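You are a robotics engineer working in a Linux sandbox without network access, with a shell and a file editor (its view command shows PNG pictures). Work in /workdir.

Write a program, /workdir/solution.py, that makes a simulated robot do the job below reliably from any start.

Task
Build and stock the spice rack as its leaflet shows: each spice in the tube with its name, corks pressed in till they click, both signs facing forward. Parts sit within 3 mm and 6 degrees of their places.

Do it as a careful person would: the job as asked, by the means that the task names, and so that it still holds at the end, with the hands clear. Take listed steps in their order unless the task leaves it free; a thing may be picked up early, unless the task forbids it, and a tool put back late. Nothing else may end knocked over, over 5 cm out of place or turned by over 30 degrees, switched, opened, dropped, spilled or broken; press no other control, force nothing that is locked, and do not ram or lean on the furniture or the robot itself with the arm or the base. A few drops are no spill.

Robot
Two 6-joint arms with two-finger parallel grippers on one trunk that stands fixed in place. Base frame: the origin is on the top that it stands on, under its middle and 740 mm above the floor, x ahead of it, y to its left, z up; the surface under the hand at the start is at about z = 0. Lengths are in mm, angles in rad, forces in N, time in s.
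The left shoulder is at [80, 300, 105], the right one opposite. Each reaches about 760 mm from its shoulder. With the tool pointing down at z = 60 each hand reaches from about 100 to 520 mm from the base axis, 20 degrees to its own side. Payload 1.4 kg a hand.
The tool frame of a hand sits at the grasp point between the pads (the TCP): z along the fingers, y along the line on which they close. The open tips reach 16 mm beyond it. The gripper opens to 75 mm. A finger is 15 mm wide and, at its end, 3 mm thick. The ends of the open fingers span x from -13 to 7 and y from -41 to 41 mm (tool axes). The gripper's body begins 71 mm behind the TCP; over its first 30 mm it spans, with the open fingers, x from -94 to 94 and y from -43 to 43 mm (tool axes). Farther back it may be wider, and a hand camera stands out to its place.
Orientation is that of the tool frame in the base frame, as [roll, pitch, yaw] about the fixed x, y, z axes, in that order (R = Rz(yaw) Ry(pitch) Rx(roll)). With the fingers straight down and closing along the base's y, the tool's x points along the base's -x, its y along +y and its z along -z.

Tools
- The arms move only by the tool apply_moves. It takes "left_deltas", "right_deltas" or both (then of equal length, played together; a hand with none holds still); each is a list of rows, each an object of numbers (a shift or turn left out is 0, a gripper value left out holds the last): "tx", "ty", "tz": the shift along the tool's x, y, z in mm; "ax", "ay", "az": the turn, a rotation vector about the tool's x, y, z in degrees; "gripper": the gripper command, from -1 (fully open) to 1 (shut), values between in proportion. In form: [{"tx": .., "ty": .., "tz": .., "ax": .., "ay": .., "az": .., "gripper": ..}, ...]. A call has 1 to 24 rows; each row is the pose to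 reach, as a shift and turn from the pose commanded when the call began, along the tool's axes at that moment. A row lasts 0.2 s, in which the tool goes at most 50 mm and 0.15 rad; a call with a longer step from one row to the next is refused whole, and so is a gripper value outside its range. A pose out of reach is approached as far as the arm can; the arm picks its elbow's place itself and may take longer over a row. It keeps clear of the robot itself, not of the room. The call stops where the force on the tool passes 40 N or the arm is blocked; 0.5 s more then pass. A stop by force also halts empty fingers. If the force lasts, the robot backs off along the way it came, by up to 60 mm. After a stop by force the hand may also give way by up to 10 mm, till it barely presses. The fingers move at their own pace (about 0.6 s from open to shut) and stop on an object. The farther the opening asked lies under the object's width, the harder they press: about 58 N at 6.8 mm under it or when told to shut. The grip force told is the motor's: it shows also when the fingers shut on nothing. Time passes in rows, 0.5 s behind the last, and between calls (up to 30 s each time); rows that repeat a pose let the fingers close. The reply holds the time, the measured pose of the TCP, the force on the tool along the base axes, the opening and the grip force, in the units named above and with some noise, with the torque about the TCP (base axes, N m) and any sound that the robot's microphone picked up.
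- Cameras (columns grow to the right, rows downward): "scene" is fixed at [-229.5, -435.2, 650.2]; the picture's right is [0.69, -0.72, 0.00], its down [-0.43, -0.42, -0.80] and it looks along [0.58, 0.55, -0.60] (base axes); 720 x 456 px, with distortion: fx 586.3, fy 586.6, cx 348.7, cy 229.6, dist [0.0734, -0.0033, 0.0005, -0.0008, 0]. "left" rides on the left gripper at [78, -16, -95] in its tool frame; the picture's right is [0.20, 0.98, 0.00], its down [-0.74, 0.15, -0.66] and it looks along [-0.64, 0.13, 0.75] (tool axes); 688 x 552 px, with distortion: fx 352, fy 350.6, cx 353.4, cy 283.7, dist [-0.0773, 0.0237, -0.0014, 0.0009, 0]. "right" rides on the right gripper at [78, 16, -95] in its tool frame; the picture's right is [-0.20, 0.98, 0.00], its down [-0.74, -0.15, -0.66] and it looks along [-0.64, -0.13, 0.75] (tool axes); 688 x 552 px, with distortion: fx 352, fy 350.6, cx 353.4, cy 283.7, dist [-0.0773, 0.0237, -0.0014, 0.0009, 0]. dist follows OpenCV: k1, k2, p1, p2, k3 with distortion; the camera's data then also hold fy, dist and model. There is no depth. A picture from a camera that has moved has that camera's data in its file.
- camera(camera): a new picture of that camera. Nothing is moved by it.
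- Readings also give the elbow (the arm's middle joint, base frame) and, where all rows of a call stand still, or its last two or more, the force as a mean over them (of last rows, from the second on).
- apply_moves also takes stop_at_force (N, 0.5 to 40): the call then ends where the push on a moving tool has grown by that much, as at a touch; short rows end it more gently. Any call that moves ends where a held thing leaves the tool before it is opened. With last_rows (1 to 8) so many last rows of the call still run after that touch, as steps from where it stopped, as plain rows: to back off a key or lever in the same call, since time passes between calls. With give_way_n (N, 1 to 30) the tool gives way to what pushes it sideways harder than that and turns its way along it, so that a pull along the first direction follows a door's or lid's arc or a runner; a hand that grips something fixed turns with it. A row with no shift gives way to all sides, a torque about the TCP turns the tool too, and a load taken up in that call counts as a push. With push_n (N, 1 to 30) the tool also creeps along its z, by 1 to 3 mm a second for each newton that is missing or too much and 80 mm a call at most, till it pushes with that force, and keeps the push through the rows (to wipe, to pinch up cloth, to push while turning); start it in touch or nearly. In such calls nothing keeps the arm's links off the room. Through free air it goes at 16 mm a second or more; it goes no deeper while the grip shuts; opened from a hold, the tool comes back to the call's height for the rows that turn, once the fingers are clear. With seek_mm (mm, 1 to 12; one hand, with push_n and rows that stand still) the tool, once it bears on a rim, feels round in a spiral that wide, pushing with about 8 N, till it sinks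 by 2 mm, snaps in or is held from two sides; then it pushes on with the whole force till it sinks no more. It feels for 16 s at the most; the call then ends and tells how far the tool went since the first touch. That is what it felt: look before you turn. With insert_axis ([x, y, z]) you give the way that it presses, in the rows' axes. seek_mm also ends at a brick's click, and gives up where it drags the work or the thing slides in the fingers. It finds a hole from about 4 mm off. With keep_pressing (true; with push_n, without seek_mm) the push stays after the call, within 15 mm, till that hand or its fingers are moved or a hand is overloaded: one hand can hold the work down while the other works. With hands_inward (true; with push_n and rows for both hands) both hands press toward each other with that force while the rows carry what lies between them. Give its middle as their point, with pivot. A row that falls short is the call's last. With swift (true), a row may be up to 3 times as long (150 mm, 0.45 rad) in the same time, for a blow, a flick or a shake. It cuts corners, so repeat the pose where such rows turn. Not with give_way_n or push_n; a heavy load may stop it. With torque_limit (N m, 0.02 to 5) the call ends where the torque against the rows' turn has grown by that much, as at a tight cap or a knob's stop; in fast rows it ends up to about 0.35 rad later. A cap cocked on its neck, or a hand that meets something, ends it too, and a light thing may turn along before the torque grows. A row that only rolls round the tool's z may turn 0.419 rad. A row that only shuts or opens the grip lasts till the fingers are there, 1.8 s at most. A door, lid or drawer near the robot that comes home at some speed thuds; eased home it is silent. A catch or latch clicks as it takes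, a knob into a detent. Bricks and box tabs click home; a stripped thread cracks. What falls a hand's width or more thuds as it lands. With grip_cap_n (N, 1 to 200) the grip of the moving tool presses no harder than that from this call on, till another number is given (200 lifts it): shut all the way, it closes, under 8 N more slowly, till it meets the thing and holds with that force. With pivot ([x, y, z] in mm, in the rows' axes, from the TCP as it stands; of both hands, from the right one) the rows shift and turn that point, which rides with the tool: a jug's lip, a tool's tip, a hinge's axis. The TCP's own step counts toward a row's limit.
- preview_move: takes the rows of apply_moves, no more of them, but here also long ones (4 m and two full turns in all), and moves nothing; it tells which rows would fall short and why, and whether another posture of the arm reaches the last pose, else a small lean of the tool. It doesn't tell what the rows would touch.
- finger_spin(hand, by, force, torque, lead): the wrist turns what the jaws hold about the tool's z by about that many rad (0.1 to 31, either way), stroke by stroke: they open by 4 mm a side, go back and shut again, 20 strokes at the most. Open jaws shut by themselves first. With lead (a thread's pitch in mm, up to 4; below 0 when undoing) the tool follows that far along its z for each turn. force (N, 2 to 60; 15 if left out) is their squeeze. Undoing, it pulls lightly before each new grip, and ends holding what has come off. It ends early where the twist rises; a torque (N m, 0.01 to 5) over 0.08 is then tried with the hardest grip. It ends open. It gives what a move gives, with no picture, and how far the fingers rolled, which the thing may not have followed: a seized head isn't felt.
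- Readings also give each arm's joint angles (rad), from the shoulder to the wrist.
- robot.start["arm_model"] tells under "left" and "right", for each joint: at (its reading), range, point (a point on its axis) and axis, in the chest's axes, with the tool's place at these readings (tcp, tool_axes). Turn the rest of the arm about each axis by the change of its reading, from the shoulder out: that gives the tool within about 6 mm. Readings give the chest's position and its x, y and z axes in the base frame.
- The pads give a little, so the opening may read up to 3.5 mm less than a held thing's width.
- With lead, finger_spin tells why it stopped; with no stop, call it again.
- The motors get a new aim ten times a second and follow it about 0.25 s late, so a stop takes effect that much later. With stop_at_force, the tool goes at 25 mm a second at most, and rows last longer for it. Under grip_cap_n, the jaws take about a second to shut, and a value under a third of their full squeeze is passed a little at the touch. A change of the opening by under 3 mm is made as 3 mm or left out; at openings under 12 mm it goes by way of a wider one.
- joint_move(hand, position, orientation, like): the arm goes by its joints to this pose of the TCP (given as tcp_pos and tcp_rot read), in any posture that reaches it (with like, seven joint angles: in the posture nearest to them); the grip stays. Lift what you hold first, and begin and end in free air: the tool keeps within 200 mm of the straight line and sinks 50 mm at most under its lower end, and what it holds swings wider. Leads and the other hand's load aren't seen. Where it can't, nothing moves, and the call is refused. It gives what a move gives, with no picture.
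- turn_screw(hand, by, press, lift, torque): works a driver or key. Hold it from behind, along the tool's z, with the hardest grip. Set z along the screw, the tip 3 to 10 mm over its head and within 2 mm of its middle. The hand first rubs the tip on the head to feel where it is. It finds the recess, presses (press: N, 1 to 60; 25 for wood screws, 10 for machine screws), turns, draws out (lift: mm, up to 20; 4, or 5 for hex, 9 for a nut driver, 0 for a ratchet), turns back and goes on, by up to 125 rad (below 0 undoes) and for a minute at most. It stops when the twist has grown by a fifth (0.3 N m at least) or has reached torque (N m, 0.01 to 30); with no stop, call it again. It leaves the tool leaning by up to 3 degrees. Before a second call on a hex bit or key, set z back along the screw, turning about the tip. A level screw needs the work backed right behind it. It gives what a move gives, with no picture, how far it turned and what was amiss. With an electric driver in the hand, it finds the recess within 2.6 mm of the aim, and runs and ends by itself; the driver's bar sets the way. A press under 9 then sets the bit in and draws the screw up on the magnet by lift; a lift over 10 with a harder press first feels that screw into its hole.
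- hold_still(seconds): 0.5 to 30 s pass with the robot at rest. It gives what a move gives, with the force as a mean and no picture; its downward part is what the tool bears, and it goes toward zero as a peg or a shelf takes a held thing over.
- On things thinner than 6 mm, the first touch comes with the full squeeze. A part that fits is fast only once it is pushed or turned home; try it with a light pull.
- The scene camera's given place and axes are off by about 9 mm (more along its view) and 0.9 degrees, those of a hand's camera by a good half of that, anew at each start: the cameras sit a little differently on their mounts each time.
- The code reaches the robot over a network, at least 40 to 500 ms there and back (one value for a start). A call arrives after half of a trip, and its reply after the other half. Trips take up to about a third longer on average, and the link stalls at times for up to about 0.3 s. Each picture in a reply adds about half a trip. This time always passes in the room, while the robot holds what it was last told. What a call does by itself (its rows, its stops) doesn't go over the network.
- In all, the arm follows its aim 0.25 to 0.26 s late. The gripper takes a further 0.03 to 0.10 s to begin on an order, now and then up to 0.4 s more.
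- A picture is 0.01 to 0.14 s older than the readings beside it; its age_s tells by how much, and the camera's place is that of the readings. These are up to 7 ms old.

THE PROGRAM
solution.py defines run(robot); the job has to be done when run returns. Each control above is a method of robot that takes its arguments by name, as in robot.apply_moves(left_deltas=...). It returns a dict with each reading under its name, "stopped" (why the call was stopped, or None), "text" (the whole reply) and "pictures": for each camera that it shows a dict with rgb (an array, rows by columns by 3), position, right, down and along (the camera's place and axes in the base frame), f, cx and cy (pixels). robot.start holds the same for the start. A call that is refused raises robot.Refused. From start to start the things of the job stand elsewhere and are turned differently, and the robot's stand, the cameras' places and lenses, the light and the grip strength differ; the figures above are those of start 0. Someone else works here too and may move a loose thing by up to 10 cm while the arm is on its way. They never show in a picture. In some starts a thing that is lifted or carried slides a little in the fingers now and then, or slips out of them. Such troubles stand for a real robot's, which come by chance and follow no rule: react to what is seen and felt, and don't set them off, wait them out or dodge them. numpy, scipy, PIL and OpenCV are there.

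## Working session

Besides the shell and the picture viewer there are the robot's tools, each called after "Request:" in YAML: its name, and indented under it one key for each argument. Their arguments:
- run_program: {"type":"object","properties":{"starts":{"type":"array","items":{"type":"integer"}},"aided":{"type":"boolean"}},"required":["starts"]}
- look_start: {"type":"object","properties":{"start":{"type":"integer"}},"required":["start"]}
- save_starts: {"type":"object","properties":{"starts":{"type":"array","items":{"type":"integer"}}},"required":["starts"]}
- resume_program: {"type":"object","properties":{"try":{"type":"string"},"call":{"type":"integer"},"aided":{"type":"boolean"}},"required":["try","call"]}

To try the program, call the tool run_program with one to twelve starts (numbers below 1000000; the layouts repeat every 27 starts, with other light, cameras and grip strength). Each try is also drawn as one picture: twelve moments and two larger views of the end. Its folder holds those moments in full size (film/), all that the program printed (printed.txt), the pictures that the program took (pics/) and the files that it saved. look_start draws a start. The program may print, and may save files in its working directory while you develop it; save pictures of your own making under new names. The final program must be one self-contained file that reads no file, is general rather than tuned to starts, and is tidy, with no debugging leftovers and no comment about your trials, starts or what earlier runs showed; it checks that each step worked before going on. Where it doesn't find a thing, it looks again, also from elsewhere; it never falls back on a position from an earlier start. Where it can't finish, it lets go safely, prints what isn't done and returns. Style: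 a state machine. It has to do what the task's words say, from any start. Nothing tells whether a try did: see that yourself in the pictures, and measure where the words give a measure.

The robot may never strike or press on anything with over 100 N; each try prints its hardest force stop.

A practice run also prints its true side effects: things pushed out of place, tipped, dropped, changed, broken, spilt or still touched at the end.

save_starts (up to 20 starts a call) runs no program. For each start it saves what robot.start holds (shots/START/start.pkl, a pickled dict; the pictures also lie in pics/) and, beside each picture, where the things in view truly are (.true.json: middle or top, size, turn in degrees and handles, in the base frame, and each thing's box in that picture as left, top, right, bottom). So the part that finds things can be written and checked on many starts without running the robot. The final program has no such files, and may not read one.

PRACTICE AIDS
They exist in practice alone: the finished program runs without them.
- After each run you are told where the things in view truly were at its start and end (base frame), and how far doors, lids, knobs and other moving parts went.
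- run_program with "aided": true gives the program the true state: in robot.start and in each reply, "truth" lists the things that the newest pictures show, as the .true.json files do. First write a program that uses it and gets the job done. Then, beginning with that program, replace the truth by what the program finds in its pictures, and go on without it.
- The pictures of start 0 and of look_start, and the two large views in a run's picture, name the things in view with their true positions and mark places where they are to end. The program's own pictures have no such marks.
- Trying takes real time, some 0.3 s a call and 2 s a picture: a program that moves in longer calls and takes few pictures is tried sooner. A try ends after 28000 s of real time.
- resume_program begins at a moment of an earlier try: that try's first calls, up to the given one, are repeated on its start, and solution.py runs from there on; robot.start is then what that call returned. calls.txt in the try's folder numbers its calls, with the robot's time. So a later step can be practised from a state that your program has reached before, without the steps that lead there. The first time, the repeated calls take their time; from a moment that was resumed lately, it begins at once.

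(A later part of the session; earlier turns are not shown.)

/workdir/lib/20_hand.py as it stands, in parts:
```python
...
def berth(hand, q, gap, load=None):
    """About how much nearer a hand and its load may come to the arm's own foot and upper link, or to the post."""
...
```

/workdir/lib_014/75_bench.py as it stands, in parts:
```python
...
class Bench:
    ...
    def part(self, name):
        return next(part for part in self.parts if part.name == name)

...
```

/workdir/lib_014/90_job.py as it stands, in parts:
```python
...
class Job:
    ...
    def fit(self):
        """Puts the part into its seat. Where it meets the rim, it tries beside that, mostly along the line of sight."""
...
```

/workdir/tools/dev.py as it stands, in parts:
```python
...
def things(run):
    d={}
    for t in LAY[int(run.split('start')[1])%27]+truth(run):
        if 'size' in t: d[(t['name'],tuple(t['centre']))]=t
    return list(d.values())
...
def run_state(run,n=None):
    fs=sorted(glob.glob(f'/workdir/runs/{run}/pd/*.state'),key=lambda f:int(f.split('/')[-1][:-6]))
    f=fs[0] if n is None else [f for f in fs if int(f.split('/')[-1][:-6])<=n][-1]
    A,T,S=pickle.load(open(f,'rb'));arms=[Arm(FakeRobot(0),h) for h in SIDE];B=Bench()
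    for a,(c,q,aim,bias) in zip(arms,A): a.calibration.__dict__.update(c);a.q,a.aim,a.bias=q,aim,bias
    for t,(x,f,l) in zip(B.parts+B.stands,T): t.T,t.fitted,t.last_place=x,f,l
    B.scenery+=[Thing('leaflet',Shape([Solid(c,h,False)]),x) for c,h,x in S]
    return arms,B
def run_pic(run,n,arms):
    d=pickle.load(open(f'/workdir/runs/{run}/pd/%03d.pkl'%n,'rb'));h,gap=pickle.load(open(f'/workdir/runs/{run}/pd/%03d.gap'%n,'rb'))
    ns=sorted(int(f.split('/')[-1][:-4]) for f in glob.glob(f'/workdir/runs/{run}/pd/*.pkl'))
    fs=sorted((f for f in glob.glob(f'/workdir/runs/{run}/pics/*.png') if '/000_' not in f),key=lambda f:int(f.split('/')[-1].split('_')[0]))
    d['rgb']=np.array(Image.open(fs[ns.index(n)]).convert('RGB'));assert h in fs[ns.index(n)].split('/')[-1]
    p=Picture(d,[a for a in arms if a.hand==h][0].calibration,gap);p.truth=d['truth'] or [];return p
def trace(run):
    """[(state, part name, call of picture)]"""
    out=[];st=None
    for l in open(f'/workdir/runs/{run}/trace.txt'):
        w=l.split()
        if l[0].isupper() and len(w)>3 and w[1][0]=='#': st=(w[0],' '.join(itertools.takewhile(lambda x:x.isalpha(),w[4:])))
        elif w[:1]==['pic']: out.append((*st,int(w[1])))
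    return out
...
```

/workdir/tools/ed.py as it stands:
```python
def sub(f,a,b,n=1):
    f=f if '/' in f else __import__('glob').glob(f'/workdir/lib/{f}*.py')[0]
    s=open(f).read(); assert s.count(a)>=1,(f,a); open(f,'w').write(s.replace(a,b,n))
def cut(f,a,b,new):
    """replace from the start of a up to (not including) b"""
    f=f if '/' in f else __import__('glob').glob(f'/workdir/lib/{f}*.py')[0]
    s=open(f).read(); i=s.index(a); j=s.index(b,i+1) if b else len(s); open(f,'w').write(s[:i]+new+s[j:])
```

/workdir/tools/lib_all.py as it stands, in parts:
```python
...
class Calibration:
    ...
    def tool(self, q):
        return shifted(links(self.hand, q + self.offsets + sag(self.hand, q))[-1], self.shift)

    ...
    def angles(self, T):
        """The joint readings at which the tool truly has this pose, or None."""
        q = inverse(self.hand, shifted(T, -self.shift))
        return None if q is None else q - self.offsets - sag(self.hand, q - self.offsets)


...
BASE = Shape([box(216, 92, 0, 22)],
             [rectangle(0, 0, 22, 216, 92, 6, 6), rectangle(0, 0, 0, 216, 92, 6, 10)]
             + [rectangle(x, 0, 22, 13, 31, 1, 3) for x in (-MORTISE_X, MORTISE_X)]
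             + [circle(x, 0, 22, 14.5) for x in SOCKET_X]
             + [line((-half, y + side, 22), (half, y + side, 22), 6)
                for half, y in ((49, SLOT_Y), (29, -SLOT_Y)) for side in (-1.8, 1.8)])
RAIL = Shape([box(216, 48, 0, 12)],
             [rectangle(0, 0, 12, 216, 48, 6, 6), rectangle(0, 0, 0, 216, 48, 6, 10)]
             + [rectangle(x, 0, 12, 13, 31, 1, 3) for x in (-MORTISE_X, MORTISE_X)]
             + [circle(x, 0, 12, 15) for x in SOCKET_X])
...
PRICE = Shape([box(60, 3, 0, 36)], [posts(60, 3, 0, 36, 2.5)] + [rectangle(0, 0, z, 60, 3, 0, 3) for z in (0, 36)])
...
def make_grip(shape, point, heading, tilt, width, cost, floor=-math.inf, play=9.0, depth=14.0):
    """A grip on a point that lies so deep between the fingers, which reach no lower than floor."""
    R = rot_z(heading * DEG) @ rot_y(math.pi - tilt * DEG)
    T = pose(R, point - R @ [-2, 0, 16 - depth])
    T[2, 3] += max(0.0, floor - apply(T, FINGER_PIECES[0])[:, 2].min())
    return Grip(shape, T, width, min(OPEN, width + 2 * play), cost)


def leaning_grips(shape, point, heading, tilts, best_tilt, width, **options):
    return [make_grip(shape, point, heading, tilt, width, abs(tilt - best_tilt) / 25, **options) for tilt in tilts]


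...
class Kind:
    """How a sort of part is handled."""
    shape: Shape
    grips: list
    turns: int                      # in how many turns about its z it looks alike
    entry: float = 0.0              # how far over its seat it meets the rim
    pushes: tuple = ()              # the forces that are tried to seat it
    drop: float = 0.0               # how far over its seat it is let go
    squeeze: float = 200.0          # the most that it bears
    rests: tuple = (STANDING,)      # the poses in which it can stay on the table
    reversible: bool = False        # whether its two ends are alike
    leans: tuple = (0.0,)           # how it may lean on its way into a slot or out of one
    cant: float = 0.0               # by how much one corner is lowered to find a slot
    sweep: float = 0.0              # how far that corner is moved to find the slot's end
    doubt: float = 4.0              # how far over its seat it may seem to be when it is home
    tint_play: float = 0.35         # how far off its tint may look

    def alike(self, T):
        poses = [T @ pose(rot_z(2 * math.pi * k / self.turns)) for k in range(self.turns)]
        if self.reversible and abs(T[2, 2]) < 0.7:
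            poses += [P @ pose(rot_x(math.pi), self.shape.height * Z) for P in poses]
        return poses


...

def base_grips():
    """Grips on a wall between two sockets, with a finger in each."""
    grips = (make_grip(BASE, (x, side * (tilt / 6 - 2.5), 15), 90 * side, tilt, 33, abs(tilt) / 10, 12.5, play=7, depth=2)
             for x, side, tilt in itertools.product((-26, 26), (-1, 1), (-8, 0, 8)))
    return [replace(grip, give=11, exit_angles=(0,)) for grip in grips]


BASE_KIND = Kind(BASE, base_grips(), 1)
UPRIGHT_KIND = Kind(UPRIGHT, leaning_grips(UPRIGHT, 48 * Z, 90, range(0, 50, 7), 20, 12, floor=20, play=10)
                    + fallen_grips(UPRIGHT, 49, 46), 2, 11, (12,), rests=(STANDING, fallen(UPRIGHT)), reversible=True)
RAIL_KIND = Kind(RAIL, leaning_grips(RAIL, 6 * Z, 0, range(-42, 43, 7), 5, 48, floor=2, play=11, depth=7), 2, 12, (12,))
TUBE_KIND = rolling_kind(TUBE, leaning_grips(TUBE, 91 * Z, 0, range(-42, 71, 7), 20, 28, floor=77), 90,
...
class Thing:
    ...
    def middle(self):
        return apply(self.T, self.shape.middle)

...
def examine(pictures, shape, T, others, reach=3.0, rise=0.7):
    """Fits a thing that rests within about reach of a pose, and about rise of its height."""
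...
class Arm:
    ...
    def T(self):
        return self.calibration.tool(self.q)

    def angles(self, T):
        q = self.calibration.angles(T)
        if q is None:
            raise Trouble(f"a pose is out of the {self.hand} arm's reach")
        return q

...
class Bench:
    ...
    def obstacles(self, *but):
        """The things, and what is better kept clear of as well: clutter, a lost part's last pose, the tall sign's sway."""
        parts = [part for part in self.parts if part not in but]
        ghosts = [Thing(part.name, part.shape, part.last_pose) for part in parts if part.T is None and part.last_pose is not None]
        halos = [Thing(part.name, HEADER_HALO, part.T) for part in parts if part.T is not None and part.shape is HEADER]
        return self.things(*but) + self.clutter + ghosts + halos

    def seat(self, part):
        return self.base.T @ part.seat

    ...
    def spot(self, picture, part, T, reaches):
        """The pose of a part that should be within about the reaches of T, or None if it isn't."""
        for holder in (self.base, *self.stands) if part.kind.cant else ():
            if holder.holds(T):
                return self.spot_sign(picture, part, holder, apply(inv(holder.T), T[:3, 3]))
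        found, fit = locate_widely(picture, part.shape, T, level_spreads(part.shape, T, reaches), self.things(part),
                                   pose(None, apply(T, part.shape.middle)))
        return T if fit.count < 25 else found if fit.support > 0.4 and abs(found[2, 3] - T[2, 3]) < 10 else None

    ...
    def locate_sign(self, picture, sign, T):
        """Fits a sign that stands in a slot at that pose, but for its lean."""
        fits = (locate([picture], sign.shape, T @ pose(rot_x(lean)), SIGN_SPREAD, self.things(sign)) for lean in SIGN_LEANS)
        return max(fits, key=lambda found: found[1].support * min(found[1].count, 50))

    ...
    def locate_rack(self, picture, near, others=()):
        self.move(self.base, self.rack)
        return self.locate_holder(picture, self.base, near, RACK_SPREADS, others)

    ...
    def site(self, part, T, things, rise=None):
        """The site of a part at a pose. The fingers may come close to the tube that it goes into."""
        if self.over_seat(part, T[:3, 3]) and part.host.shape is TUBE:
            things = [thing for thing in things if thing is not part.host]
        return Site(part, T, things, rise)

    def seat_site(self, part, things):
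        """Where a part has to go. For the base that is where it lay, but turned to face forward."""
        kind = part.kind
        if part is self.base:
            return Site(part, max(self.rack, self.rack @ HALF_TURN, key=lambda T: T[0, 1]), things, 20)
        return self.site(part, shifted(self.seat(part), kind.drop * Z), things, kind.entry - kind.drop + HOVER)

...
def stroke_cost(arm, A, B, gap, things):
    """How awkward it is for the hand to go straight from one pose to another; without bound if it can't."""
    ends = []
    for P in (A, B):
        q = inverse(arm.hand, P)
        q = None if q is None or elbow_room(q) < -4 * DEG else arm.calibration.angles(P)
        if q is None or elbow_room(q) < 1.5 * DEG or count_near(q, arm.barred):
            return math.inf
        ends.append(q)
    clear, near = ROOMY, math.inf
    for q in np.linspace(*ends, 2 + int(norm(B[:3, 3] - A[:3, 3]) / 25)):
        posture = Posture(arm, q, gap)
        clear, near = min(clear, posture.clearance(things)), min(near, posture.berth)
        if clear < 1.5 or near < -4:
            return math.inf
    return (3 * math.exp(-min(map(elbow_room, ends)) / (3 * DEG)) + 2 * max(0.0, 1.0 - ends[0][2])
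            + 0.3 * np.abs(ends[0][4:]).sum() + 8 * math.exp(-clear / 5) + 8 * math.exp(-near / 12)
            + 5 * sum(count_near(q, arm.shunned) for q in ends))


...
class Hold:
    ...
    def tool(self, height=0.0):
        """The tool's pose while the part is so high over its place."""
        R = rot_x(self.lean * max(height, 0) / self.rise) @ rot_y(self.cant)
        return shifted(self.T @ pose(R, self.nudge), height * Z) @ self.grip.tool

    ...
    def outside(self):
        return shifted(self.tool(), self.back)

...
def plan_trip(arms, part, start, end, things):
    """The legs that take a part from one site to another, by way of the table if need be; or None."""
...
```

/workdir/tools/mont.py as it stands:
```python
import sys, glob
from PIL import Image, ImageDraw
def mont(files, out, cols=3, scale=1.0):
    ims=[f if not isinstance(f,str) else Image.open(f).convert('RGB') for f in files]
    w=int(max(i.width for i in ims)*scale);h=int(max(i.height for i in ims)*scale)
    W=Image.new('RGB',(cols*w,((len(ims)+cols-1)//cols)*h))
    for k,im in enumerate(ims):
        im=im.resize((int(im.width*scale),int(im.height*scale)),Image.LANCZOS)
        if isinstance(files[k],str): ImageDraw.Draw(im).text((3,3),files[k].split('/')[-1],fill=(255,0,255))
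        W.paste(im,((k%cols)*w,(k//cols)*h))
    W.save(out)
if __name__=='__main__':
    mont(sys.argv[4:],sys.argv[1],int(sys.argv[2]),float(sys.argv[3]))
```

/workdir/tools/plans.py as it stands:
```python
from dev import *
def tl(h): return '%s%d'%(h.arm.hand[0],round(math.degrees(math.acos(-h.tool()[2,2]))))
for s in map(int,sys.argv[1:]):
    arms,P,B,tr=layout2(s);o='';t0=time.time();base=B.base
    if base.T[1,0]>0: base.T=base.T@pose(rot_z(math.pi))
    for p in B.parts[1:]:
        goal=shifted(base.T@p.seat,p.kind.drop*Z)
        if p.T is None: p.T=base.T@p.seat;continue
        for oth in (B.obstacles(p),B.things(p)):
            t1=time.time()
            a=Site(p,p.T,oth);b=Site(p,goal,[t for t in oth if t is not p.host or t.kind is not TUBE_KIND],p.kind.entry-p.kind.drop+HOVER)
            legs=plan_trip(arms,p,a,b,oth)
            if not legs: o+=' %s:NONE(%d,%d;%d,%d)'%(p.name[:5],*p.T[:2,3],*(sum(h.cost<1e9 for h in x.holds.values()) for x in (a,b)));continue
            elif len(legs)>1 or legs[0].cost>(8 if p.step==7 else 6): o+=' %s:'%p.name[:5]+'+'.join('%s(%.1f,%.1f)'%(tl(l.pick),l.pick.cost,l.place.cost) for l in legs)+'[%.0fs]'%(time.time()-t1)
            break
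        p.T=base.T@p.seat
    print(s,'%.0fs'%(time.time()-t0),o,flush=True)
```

```bash
cd /workdir; tools/py - <<'E'
from ed import *
sub('80','8 * math.exp(-near / 12)','12 * math.exp(-near / 9)')
sub('60','''RAIL_KIND = Kind(RAIL, leaning_grips(RAIL, 6 * Z, 0, range(-42, 43, 7), 5, 48, floor=2, play=11, depth=7), 2, 12, (12,))''','''RAIL_KIND = Kind(RAIL, rail_grips(), 2, 12, (12,), likeness=0.6)''')
sub('60','''def base_grips():''','''def rail_grips():
    """Grips across the rail, best at its middle."""
    return [make_grip(RAIL, (x, 0, 6), 0, tilt, 48, abs(tilt - 5) / 25 + abs(x) / 13, 2, play=11, depth=7)
            for x in (0, -22, 22, -44, 44) for tilt in range(-42, 43, 7)]


def base_grips():''')
sub('60','''    tint_play: float = 0.35 ''','''    likeness: float = 0.4           # the least share of its edges that a close look has to show
    tint_play: float = 0.35 ''')
sub('60','BASE_KIND = Kind(BASE, base_grips(), 1)','BASE_KIND = Kind(BASE, base_grips(), 1, likeness=0.55)')
sub('75','found if fit.support > 0.4 and abs(found[2, 3] - T[2, 3]) < 10 else None','found if fit.support > part.kind.likeness and abs(found[2, 3] - T[2, 3]) < 10 else None')
E
tools/py - <<'E'
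from dev import *
for run,n,name in (('024_start70',440,'cork of the red tube'),('024_start63',156,'top rail')):
    arms,B=run_state(run,n);part=[p for p in B.parts if p.name==name][0];things=B.obstacles(part);t=time.time()
    legs=plan_trip(arms,part,B.site(part,part.T,things),B.seat_site(part,things),things)
    print(name,time.time()-t,legs and [(l.pick.arm.hand,round(l.pick.cost,1),round(l.place.cost,1),l.pick.grip.tool[:3,3].round(),np.degrees(l.pick.arm.angles(l.pick.tool())).round().tolist(),[round(berth('left',l.pick.arm.angles(T),l.pick.grip.opening)) for T in (l.pick.tool(),l.pick.outside(),l.pick.tool(l.pick.rise))]) for l in legs])
E
tools/par tools/plans.py 0 1 2 3 4 5 6 7 8 9 10 11 12 13 14 15 16 19 21 23
```

```text
cork of the red tube 35.105727195739746 [('left', np.float64(14.8), np.float64(1.5), array([ 5.,  0., 29.]), [-20.0, 8.0, 143.0, 67.0, -20.0, 21.0], [3, 8, -2])]
top rail 2.93147873878479 [('left', np.float64(5.7), np.float64(0.5), array([43.,  0., 19.]), [-62.0, -22.0, 148.0, 55.0, -7.0, 43.0], [9, 13, 6])]
0 23s  heade:l40(5.2,1.6)[1s]
1 27s  left :l48(3.0,1.1)[0s]
2 23s  green:r76(1.4,1.6)[2s]
3 28s  heade:l0(3.6,4.5)[2s]
4 30s  heade:r50(2.5,1.9)[1s]
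5 23s  heade:l10(2.7,3.9)[1s]
6 34s  heade:l0(3.5,3.6)[2s]
7 22s  cork :r21(3.5,3.1)[1s] heade:r50(4.3,1.1)[1s]
8 29s 
9 30s  top r:l14(5.3,0.8)[6s]
10 16s 
11 30s  heade:l10(2.9,5.5)[8s]
12 23s 
13 21s 
14 21s  heade:l20(2.3,4.6)[2s]
15 24s 
16 62s  cork :l42(9.6,1.0)[44s] price:l50(5.1,3.4)[0s] heade:l0(3.0,3.5)[1s]
19 29s  cork :r42(5.5,0.2)[2s]
21 25s 
23 21s  heade:l0(3.4,4.0)[1s]
```

```bash
cd /workdir; python - <<'E'
import glob,re,numpy as np,collections
S=collections.defaultdict(list)
for f in glob.glob('runs/02[0-4]_*/trace.txt')+glob.glob('runs/019_*/trace.txt'):
    if '024_start63' in f: continue
    for l in open(f):
        if l[0].isupper(): st=l.split()[0]
        m=re.match(r'\s+judge:(.*?) +sup ([\d.]+) n +(\d+)',l)
        if m and int(m[3])>=35:
            k=m[1].split()[0] if m[1].startswith('cork') else m[1].split()[-1] if 'sign' not in m[1] else m[1]
            S[k,st].append(float(m[2]))
for k in sorted(S): print(k,len(S[k]),np.percentile(S[k],[0,5,10,25,50]).round(2))
E
tools/py - <<'E'
from dev import *
run='024_start77';arms,B=run_state(run,632);s=B.parts[-2];seat=B.seat(s)
ns=sorted(int(f.split('/')[-1][:-4]) for f in glob.glob(f'/workdir/runs/{run}/pd/*.gap'))
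P=[run_pic(run,n,arms) for n in ns if 638<n<=652];print(len(P))
e=examine(P,PRICE,seat,B.things(s),1.5,4);print(e.support,e.tint,(e.T-seat)[:3,3],e.in_view)
ims=[]
for p in P:
    B.locate_rack(p,seat[:3,3]);T,f=B.locate_sign(p,s,B.seat(s));print(round(f.support,2),f.count,(T-B.seat(s))[:3,3])
E
```

```text
('cinnamon', 'INSPECT') 12 [0.52 0.57 0.62 0.64 0.67]
('cork', 'CHECK') 56 [0.65 0.7  0.71 0.73 0.77]
('cork', 'INSPECT') 151 [0.48 0.58 0.62 0.68 0.73]
('header sign', 'CHECK') 25 [0.41 0.42 0.44 0.65 0.74]
('header sign', 'INSPECT') 42 [0.55 0.62 0.65 0.69 0.76]
('lemongrass', 'INSPECT') 17 [0.32 0.35 0.4  0.48 0.51]
('price sign', 'CHECK') 17 [0.7  0.71 0.73 0.78 0.82]
('price sign', 'INSPECT') 41 [0.44 0.45 0.46 0.51 0.66]
('rail', 'CHECK') 19 [0.76 0.77 0.77 0.79 0.84]
('rail', 'INSPECT') 54 [0.59 0.62 0.63 0.68 0.71]
('tube', 'CHECK') 60 [0.37 0.57 0.59 0.62 0.66]
('tube', 'INSPECT') 147 [0.51 0.61 0.64 0.69 0.79]
('upright', 'CHECK') 38 [0.57 0.61 0.63 0.66 0.7 ]
('upright', 'INSPECT') 40 [0.55 0.62 0.66 0.72 0.79]
('vanilla', 'CHECK') 4 [0.49 0.5  0.52 0.56 0.6 ]
('vanilla', 'INSPECT') 33 [0.35 0.43 0.5  0.54 0.6 ]
6
0.5234115376044196 [-0.26 -1.34] [-0.63  0.83  1.51] TrueTraceback (most recent call last):
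  File "<stdin>", line 8, in <module>
  File "/workdir/tools/lib_all.py", line 1702, in locate_rack
    self.move(self.base, self.rack)
    ~~~~~~~~~^^^^^^^^^^^^^^^^^^^^^^
  File "/workdir/tools/lib_all.py", line 1542, in move
    part.T = T @ (part.seat if part.fitted else inv(holder.T) @ part.T)
             ~~^~~~~~~~~~~~~~~~~~~~~~~~~~~~~~~~~~~~~~~~~~~~~~~~~~~~~~~~
ValueError: matmul: Input operand 0 does not have enough dimensions (has 0, gufunc core with signature (n?,k),(k,m?)->(n?,m?) requires 1)
```

```bash
cd /workdir && wc -l lib/*.py
```

```text
   220 lib/10_geometry.py
    68 lib/20_hand.py
   146 lib/30_shapes.py
   214 lib/40_vision.py
   194 lib/50_calibrate.py
   211 lib/60_parts.py
   193 lib/65_find.py
   190 lib/70_arm.py
   302 lib/75_bench.py
   405 lib/80_plan.py
   545 lib/90_job.py
  2688 total
```

```bash
cd /workdir && cat lib/90_job.py
```

```text
# ---------------------------------------------------------------------------------------------
# The job
# ---------------------------------------------------------------------------------------------

SURVEY_POSES = {
    "left": ((85, 280, 200, 20, -90, 35), (80, 260, 200, 15, 10, 20), (45, 330, 210, 15, 80, 15), (25, 240, 200, 15, 0, 0),
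             (45, 220, 240, 30, -100, 10), (10, 310, 240, 25, -110, 25), (-5, 300, 210, 15, -40, 15),
             (-5, 200, 210, 18, 20, -15), (-30, 220, 200, 15, -20, 0), (-25, 320, 210, 25, -110, 35),
             (-45, 240, 220, 25, -110, 15), (-55, 260, 200, 15, -10, 10), (-40, 340, 200, 20, 40, -15),
             (-65, 170, 240, 35, 110, 0)),
    "right": ((-5, 240, 200, 15, -90, -5), (5, 300, 210, 15, -30, 15), (10, 210, 200, 15, 20, -15), (35, 220, 200, 15, -10, 0),
              (30, 230, 220, 30, 90, -25), (40, 330, 220, 25, 110, -35), (60, 270, 220, 35, 110, -35),
              (55, 260, 200, 15, 10, -10), (45, 340, 200, 20, -40, 15), (65, 170, 240, 35, -110, 0))}
SEARCH_RADII = (90, 160, 300, 600)
PECKS = np.array([(0, 0), (-1, 0), (1, 0), (-2, 0), (2, 0), (0, 1), (0, -1), (-1, 1), (1, -1), (-1, -1), (1, 1),
                  (-3, 0), (3, 0), (0, 2), (0, -2)])
GRIP_SPREADS = ((2.5, 0.6, 1.2, 0.5, 0.7, 0.5), (5, 0.6, 5, 0.5, 7, 0.5), (12, 0.6, 12, 0.5, 20, 0.5))
IN_PLACE = 2.8
MOST_TRIES = 9
MOST_TROUBLES = 40


class State(Enum):
    WAKE = auto()
    SURVEY = auto()
    SEARCH = auto()
    CHOOSE = auto()
    REACH = auto()
    GRASP = auto()
    REPLAN = auto()
    CARRY = auto()
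    AIM = auto()
    INSERT = auto()
    WITHDRAW = auto()
    PRESS = auto()
    BALANCE = auto()
    SET_DOWN = auto()
    REGRIP = auto()
    RELEASE = auto()
    CHECK = auto()
    INSPECT = auto()
    RECOVER = auto()
    GIVE_UP = auto()
    DONE = auto()


class Job:
    """The state machine. Each state is the method of its name, which returns the next state.

    One arm works at a time, while the other is parked. It moves part along legs; hold is the hold that it is
    making for or has, and way_back the pose to which it can draw back in a straight line. A part that is
    only put aside is to end far from the points away_from.
    """

    def __init__(self, robot):
        self.arms = [Arm(robot, hand) for hand in SIDE]
        self.bench = Bench()
        self.stage = State.WAKE
        self.part = self.wanted = self.hold = self.way_back = self.away_from = None
        self.legs = []
        self.carrying = False
        self.pecks = 0
        self.tries = Counter()
        self.searches = Counter()

    def run(self):
        state, troubles = State.WAKE, 0
        while state is not State.DONE:
            try:
                state = getattr(self, state.name.lower())()
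            except Exception as trouble:
                print(f"{state.name}: {trouble}")
                troubles += 1 if self.stage is State.CHOOSE else MOST_TROUBLES / 4
                state = State.RECOVER if troubles < MOST_TROUBLES else State.GIVE_UP

    # Getting about

    def load(self):
        return apply(inv(self.hold.grip.tool), self.part.shape.cloud) if self.carrying else None

    def way_to(self, q):
        arm, bench = self.arm, self.bench
        return route(arm, q, bench.obstacles(), self.load()) or route(arm, q, bench.things(), self.load())

    def travel(self, q, way=None):
        arm = self.arm
        way = way or self.way_to(q)
        if way is None:
            arm.shunned.append(q)
            raise Trouble(f"the {arm.hand} arm has no free way")
        self.way_back = None
        if not arm.anchored:
            arm.anchor()
        arm.follow(way)
        if np.abs(arm.q - q).max() > 6 * DEG:
            arm.barred.append(q)
            arm.anchor()
            raise Trouble(f"the {arm.hand} arm fell short")

    def use(self, arm):
        if arm is not self.arm:
            self.travel(parking(self.arm.hand))
            self.arm = arm

    def look_over(self, points, weights, count):
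        """New pictures from wherever the points can be seen best."""
        arms = [self.arm] if self.carrying else self.arms
        chosen = choose_lookouts(arms, points, weights, self.bench.obstacles(), count, self.load())
        pictures = []
        for arm, q in sorted(chosen, key=lambda option: option[0] is not self.arm):
            self.use(arm)
            if way := self.way_to(q):
                self.travel(q, way)
                pictures.append(arm.picture())
        return pictures

    def look_at(self, parts, count):
        points = np.vstack([apply(part.T, part.shape.edges[::8, :3]) for part in parts])
        return self.look_over(points, np.ones(len(points)), count)

    # Finding out where things are

    def wake(self):
        """Lifts the hands off the table, and finds how their cameras sit."""
        for arm in self.arms:
            if arm.T[2, 3] < 200:
                arm.rise()
            arm.anchor()
            for swing in (25, 0, 45):
                arm.follow([inverse(arm.hand, polar_pose(arm.hand, swing * SIDE[arm.hand], 250, 300, 65))])
                if arm.find_camera() > 0.6:
                    break
            arm.follow([parking(arm.hand)])
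        self.stage = State.SURVEY
        return State.SURVEY

    def survey(self):
        pictures = []
        for arm in self.arms:
            for numbers in SURVEY_POSES[arm.hand]:
                arm.follow([inverse(arm.hand, polar_pose(arm.hand, *numbers))])
                pictures.append(arm.picture())
            arm.follow([parking(arm.hand)])
        self.bench = Bench()
        self.bench.learn(pictures)
        self.stage = State.CHOOSE
        return State.CHOOSE

    def search(self):
        """Looks for a part, first near where it was last known to be, and each time farther afield."""
        bench, part, self.wanted = self.bench, self.wanted, None
        rounds, turn_in_round = divmod(self.searches[part], len(SEARCH_RADII))
        radius = SEARCH_RADII[turn_in_round]
        self.searches[part] += 1
        if part.last_place is None:
            weights = bench.unseen * np.exp(-(norm(TABLE_POINTS - bench.centre()) / 350) ** 2)
        else:
            weights = np.exp(-(norm((TABLE_POINTS - part.last_place)[:, :2]) / radius) ** 2)
        pictures = self.look_over(TABLE_POINTS, weights, 6)
        bench.look_for(part, pictures, radius, rounds > 0)
        print(f"{part.name}: {'not found' if part.T is None else 'found'}")
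        if part.put_in and (part.kind.drop and turn_in_round if part.T is None else bench.is_seated(part)):
            part.fitted, part.T = True, bench.seat(part)
        return State.REPLAN if self.carrying else State.CHOOSE

    # Deciding what to do next

    def choose(self):
        bench = self.bench
        if bench.base.T is not None and bench.faces_forward():
            bench.base.fitted = True
        waiting = [part for part in bench.parts if not part.fitted]
        if not waiting:
            return State.INSPECT
        due = [part for part in waiting if part.step == waiting[0].step]
        for part in waiting:
            if part.T is None and self.searches[part] < len(SEARCH_RADII) * (2 if part in due else 1):
                self.wanted = part
                return State.SEARCH
        due = [part for part in due if part.T is not None and self.tries[part] < MOST_TRIES]
        for part in sorted(due, key=lambda part: self.tries[part]):
            if self.begin(part):
                return State.REACH
        for part in due:
            self.tries[part] += 1
            if (other := self.blocker(part)) and self.begin(other, bench.ends(part)):
                return State.REACH
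        for part in due:
            if part is not bench.base:
                bench.miss(part)
        return State.CHOOSE if due else State.GIVE_UP

    def begin(self, part, away_from=None):
        """Plans a part's trip. Returns whether there is one."""
        self.part, self.away_from, self.legs = part, away_from, self.plan(part, away_from)
        self.tries[part] += bool(self.legs)
        return bool(self.legs)

    def plan(self, part, away_from=None, without=()):
        """The legs that take a part to its seat, or else to the table away from some points; or None."""
        bench = self.bench
        for things in (bench.obstacles(part, *without), bench.things(part, *without)):
            for _ in range(10):
                start = InHand(self.hold) if self.carrying else bench.site(part, part.T, things)
                if away_from is None:
                    legs = plan_trip(self.arms, part, start, bench.seat_site(part, things), things)
                else:
                    legs = plan_aside(self.arms, part, start, things, away_from)
                if legs is None:
                    break
                if all(hold.allowed() for leg in legs for hold in (leg.pick, leg.place) if hold.cost):
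                    return legs
        return None

    def blocker(self, part):
        """A loose part that keeps this one from being taken or from being put in; or None."""
        loose = [other for other in self.bench.parts[1:]
                 if other is not part and other.T is not None and other.kind.rests and not other.fitted]
        loose.sort(key=lambda other: other.shape.distance(apply(inv(other.T), self.bench.ends(part))).min())
        return next((other for n, other in enumerate(loose[:5]) if self.plan(part, without=loose[:n + 1])), None)

    def replan(self):
        """Plans the rest of the trip for the part as it is held now."""
        self.tries[self.part] += 1 / 3
        if self.tries[self.part] > MOST_TRIES:
            return State.GIVE_UP
        self.legs = self.plan(self.part, self.away_from) or self.legs
        self.legs[0].place.grip = self.hold.grip
        return State.CARRY

    def off_plan(self):
        """Whether the part has slid in the fingers, or its place has moved, by more than the plan allows for."""
        planned = self.legs[0].place
        slip = untwist(inv(planned.grip.tool) @ self.hold.grip.tool)
        return norm(slip[:3]) > 6 or norm(slip[3:]) > 4 * DEG or norm((planned.T - self.hold.T)[:2, 3]) > 10

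    # Picking a part up

    def reach(self):
        """Brings the open hand near the part, and looks whether it is still there."""
        hold = self.hold = self.legs[0].pick
        self.use(hold.arm)
        self.arm.open_to(hold.grip.opening)
        self.travel(self.arm.angles(hold.outside()))
        self.aim_at_part((2.5, 5, 12))
        return State.GRASP

    def aim_at_part(self, reaches):
        """Moves the aim to where the part is. If it has been missed there before and found again, the fingers decide."""
        bench, part, hold = self.bench, self.part, self.hold
        T = bench.spot(self.arm.picture(), part, hold.T, reaches)
        if T is not None:
            moved = farthest_shift(part.shape, T, hold.T)
            part.T = hold.T = T
            if moved > 10:
                raise Trouble(f"the {part.name} has been moved")
        elif not bench.misses_at(hold.T):
            bench.miss(part)
            raise Trouble(f"the {part.name} isn't where it was")

    def grasp(self):
        """Puts the fingers round the part, and has a last look from there."""
        arm, hold = self.arm, self.hold
        self.way_back = hold.outside()
        arm.slide(hold.outside())
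        arm.slide(shifted(hold.tool(), 3 * unit(hold.back)))
        arm.settle(hold.tool(), tolerance=1.0)
        self.aim_at_part((1.5, 4))
        arm.settle(hold.tool(), tolerance=1.0)
        return self.take()

    def take(self):
        """Shuts the fingers on the part and lifts it out."""
        arm, hold, part = self.arm, self.hold, self.part
        arm.shut(part.kind.squeeze)
        if not hold.grip.fits(arm.gap):
            self.bench.miss(part)
            raise Trouble(f"the fingers missed the {part.name}")
        hold.grip = hold.grip.as_taken(inv(hold.T) @ arm.T)
        part.T = part.last_pose = None
        self.carrying, self.way_back, self.searches[part] = True, hold.tool(hold.rise), 0
        arm.slide(hold.tool(hold.rise), 0.15)
        self.look_at_grip()
        return State.CARRY

    def look_at_grip(self):
        """Makes sure that the part is in the hand, and finds how it sits there. Returns the picture."""
        arm, hold, part = self.arm, self.hold, self.part
        if not hold.grip.holds(arm.gap):
            raise Trouble(f"the {part.name} has left the fingers")
        picture = arm.picture()
        T, fit = locate_widely(picture, part.shape, hold.part_pose(), GRIP_SPREADS, self.bench.things(), arm.T, (4, 2))
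        if fit.support > 0.3:
            hold.grip = replace(hold.grip, tool=inv(T) @ arm.T)
        return picture

    # Putting it in its place

    def carry(self):
        self.hold = replace(self.legs[0].place, grip=self.hold.grip)
        if self.off_plan():
            return State.REPLAN
        self.travel(self.arm.angles(self.hold.tool(self.hold.rise)))
        self.pecks, self.arm.heard, self.part.put_in = 0, "", False
        return State.AIM if len(self.legs) == 1 and self.away_from is None and self.part.host else State.SET_DOWN

    def aim_at_seat(self):
        """Looks at the held part and at the rack together, and moves the aim to where the seat is."""
        bench, hold, part = self.bench, self.hold, self.part
        picture = self.look_at_grip()
        load = Thing(part.name, part.shape, hold.part_pose())
        if not bench.locate_rack(picture, hold.T[:3, 3], [load]) and not self.searches[bench.base]:
            self.wanted, bench.base.last_place = bench.base, bench.base.middle()
            raise Trouble("the rack isn't where it was")
        seat = min(part.kind.alike(bench.seat(part)), key=lambda T: norm(T[:3, :3] - hold.T[:3, :3]).sum())
        hold.T = shifted(seat, part.kind.drop * Z)
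        if part.host.shape is TUBE:
            hold.T = shifted(hold.T, bench.tube_sway(picture, part.host, [load]))

    def aim(self):
        """Hovers the part over its seat. A sign is canted, so that one corner has to find the slot first."""
        arm, hold, kind = self.arm, self.hold, self.part.kind
        self.way_back = hold.tool(hold.rise)
        if self.pecks >= len(PECKS):
            arm.shunned.append(arm.angles(hold.tool()))
            raise Trouble(f"the {self.part.name} doesn't go in")
        hold.cant = hold.best_cant(kind.cant)
        for _ in range(2):
            self.aim_at_seat()
            if self.off_plan():
                self.bench.fix_rack()
                return State.REPLAN
            hold.nudge = self.peck()
            arm.settle(hold.tool(kind.entry - kind.drop + abs(hold.cant) * kind.shape.solids[0].half[0] + 3), hold.foot())
        return State.INSERT

    def peck(self):
        """How far beside the seat to aim, after meeting its rim: across a slot, else mostly along the line of sight."""
        hold, (first, second) = self.hold, PECKS[self.pecks]
        if hold.cant:
            return np.array([self.part.kind.sweep * (second / 2 - np.sign(hold.cant)), 0.9 * first, 0])
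        ahead = unit((hold.T[:3, 3] - self.arm.calibration.camera(self.arm.q)[:3, 3]) * [1, 1, 0])
        return 1.3 * (first * ahead + second * np.cross(Z, ahead)) @ hold.T[:3, :3]

    def sink(self, height, step=10):
        """Lowers the held part, never more than a step beyond where it has got to. Returns whether it got nearly that low."""
        while True:
            aim = max(height, self.hold.height() - step)
            self.arm.ease(self.hold.tool(aim), 16)
            if self.hold.height() > aim + 4.5 or aim == height:
                return self.hold.height() < height + 5

    def insert(self):
        hold, kind = self.hold, self.part.kind
        rim = kind.entry - kind.drop
        if hold.cant:
            self.sink(rim - 1)
            hold.nudge[0] = math.copysign(0.8 * kind.sweep, hold.cant)
            self.arm.ease(hold.tool(rim - 1))
            hold.nudge[0], hold.cant = 0.6 * hold.nudge[0], 0.0
        if self.sink(rim - 6) and hold.height() < rim - 2.5:
            self.sink(0 if kind.drop else -2)
        return State.PRESS if hold.height() < kind.doubt + 1 or self.clicked() else State.WITHDRAW

    def withdraw(self):
        self.pecks += 1
        self.arm.slide(self.hold.tool(self.hold.rise), 0.1)
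        return State.AIM

    def clicked(self):
        return "snap" in self.arm.heard or "click" in self.arm.heard

    def press(self):
        """Pushes the part home, a cork till it clicks, and takes the load off again."""
        arm, hold, part = self.arm, self.hold, self.part
        for force in part.kind.pushes * (3 if part.shape is CORK else 1):
            if not self.clicked():
                with contextlib.suppress(Stopped):
                    arm.ease(arm.T, 10, 0.6, -force * Z, hold.foot())
        if part.kind.pushes:
            arm.ease(arm.T, 8, 0.6)
        if not self.clicked():
            self.aim_at_seat()
            if hold.height() > part.kind.doubt:
                return State.WITHDRAW
        part.put_in = True
        return State.BALANCE if part.shape is HEADER else State.RELEASE

    def balance(self):
        """Leaves the tall sign resting on the front wall of its slot, which holds it only if it is all but upright.

        Its foot is pushed up to that wall and kept there by pressing down, till the fingers are open.
        """
        arm, hold = self.arm, self.hold
        hold.nudge, lean = apply(inv(hold.T), hold.part_pose()[:3, 3]) * [1, 0, 1], 0.4
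        for attempts_left in range(7, -1, -1):
            standing = hold.T @ pose(None, hold.nudge)
            force = standing[:3, :3] @ [0, -0.3, -3]
            for angle, offset, share in ((-3, (0, -2, 1), 0), (-3, (0, -2, 0), 1), (lean, (0, -0.5, 0), 1)):
                arm.ease(standing @ pose(rot_x(angle * DEG), offset) @ hold.grip.tool, 10, 0.6, share * force, hold.foot())
            arm.follow([arm.q])
            arm.open_to(hold.grip.width + 2 * RELEASE_PLAY)
            arm.wait()
            picture = arm.picture()
            self.bench.locate_rack(picture, hold.T[:3, 3], [Thing("sign", HEADER, standing)])
            seat = self.bench.seat(self.part)
            backward = apply(inv(seat) @ self.bench.locate_sign(picture, self.part, seat)[0], HEADER.middle)[1]
            if abs(backward) < 1.6 or not attempts_left:
                return State.RELEASE
            lean += 0.4 if backward > 0 else -0.25
            arm.shut(self.part.kind.squeeze)
            hold.grip = hold.grip.as_taken(inv(standing) @ arm.T)

    def set_down(self):
        """Puts the part on the table, feeling for it."""
        arm, hold = self.arm, self.hold
        self.way_back = hold.tool(hold.rise)
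        self.look_at_grip()
        if self.off_plan():
            return State.REPLAN
        arm.settle(hold.tool(7), hold.foot(), 1.0)
        self.sink(-15, 6)
        arm.ease(arm.T, 8, 0.6)
        height = hold.height()
        if height > 7:
            arm.shunned.append(arm.angles(hold.tool()))
            raise Trouble(f"something is under the {self.part.name}")
        if self.legs[1:] and not self.part.kind.rests:
            return State.REGRIP
        for other in (hold, *(leg.pick for leg in self.legs[1:2])):
            other.T = shifted(other.T, height * Z)
        return State.RELEASE

    def regrip(self):
        """Takes another hold of a sign that stands on the table, between loosened fingers."""
        arm, new = self.arm, self.legs[1].pick
        way = regrip_way(self.hold, new, self.bench.things())
        if way is None:
            raise Trouble(f"the fingers can't get round the {self.part.name}")
        self.hold, self.legs = new, self.legs[1:]
        arm.open_to(LOOSE_GAP)
        arm.follow(way, 0.2)
        arm.settle(new.tool(), tolerance=1.0)
        self.part.T = new.T
        return self.take()

    def release(self):
        arm, hold, part = self.arm, self.hold, self.part
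        arm.open_to(min(OPEN, hold.grip.width + 2 * RELEASE_PLAY))
        self.carrying, part.T, self.way_back = False, hold.T, hold.outside()
        part.fitted = part.put_in
        arm.slide(hold.outside(), 0.15)
        self.legs = self.legs[1:]
        return State.REACH if self.legs else State.CHECK

    # Checking the work

    def check(self):
        """Looks whether the part is in its seat: from where the hand is, and if in doubt from elsewhere."""
        bench, part = self.bench, self.part
        for arm in self.arms:
            arm.shunned.clear()
        self.searches[bench.base] = 0
        if part is bench.base:
            part.lose()
        if not part.fitted:
            return State.CHOOSE
        bench.fix_rack()
        pictures = [self.arm.picture()]
        verdicts = bench.judge([part], pictures)
        if part not in verdicts or verdicts[part].miss > IN_PLACE:
            verdicts = bench.judge([part], pictures + self.look_at([part], 2))
        self.review(verdicts)
        print(f"{part.name}: in place")
        return State.CHOOSE

    def review(self, verdicts):
        """Takes back a part that isn't in its place, unless the corks have gone in since."""
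        bench = self.bench
        for part, verdict in verdicts.items():
            buried = part.step < 6 and any(cork.fitted for cork in bench.step(6))
            if verdict.miss > IN_PLACE and self.tries[part] < 4 and not buried:
                self.tries[part] += 1
                part.fitted, part.T = False, bench.base.T @ verdict.on_base
                if verdict.miss == math.inf:
                    part.lose()
                raise Trouble(f"the {part.name} isn't in its place")

    def inspect(self):
        """Looks the finished rack over, and takes the hand away."""
        bench = self.bench
        verdicts = bench.judge(bench.parts[1:], self.look_at(bench.parts, 3))
        self.review(verdicts)
        self.travel(parking(self.arm.hand))
        doubtful = [part.name for part, verdict in verdicts.items() if verdict.miss > IN_PLACE]
        print("The spice rack is built and stocked." + (f" Not seen in place: {', '.join(doubtful)}." if doubtful else ""))
        return State.DONE

    # When things go wrong

    def recover(self):
        """Notes whether the hand still has its part, and lets it get clear."""
        arm, part = self.arm, self.part
        if not arm.anchored:
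            arm.anchor()
        if self.carrying:
            arm.shut(part.kind.squeeze)
            if not self.hold.grip.holds(arm.gap):
                self.carrying, part.T, part.last_place = False, None, self.hold.part_pose()[:3, 3]
                self.way_back = None if self.way_back is None else shifted(arm.T, self.hold.back)
        if self.way_back is not None:
            way_back, self.way_back = self.way_back, None
            if not self.carrying:
                arm.open_to(self.hold.grip.opening)
            arm.slide(way_back, 0.15)
        return State.SEARCH if self.wanted else State.REPLAN if self.carrying else self.stage

    def put_away(self):
        self.away_from, self.legs = (), self.plan(self.part, ())
        if self.legs and self.carry() is State.SET_DOWN and self.set_down() is State.RELEASE:
            self.release()

    def let_go(self):
        """Lowers the held part till it touches something, and opens the fingers."""
        if self.carrying:
            self.hold = Hold(self.arm, self.hold.grip, self.hold.part_pose(), 1.0)
            with contextlib.suppress(Trouble):
                self.sink(-300, 8)
            self.arm.open_to(min(OPEN, self.hold.grip.width + 2 * RELEASE_PLAY))
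            self.carrying = False
            self.arm.slide(self.arm.T @ pose(None, -40 * Z))

    def give_up(self):
        steps = (self.put_away, self.let_go) if self.carrying else ()
        for step in (*steps, lambda: self.travel(parking(self.arm.hand))):
                step()
        print("Not done: " + (", ".join(part.name for part in self.bench.parts if not part.fitted) or "the last look"))
        return State.DONE


def run(robot):
    Job(robot).run()
```

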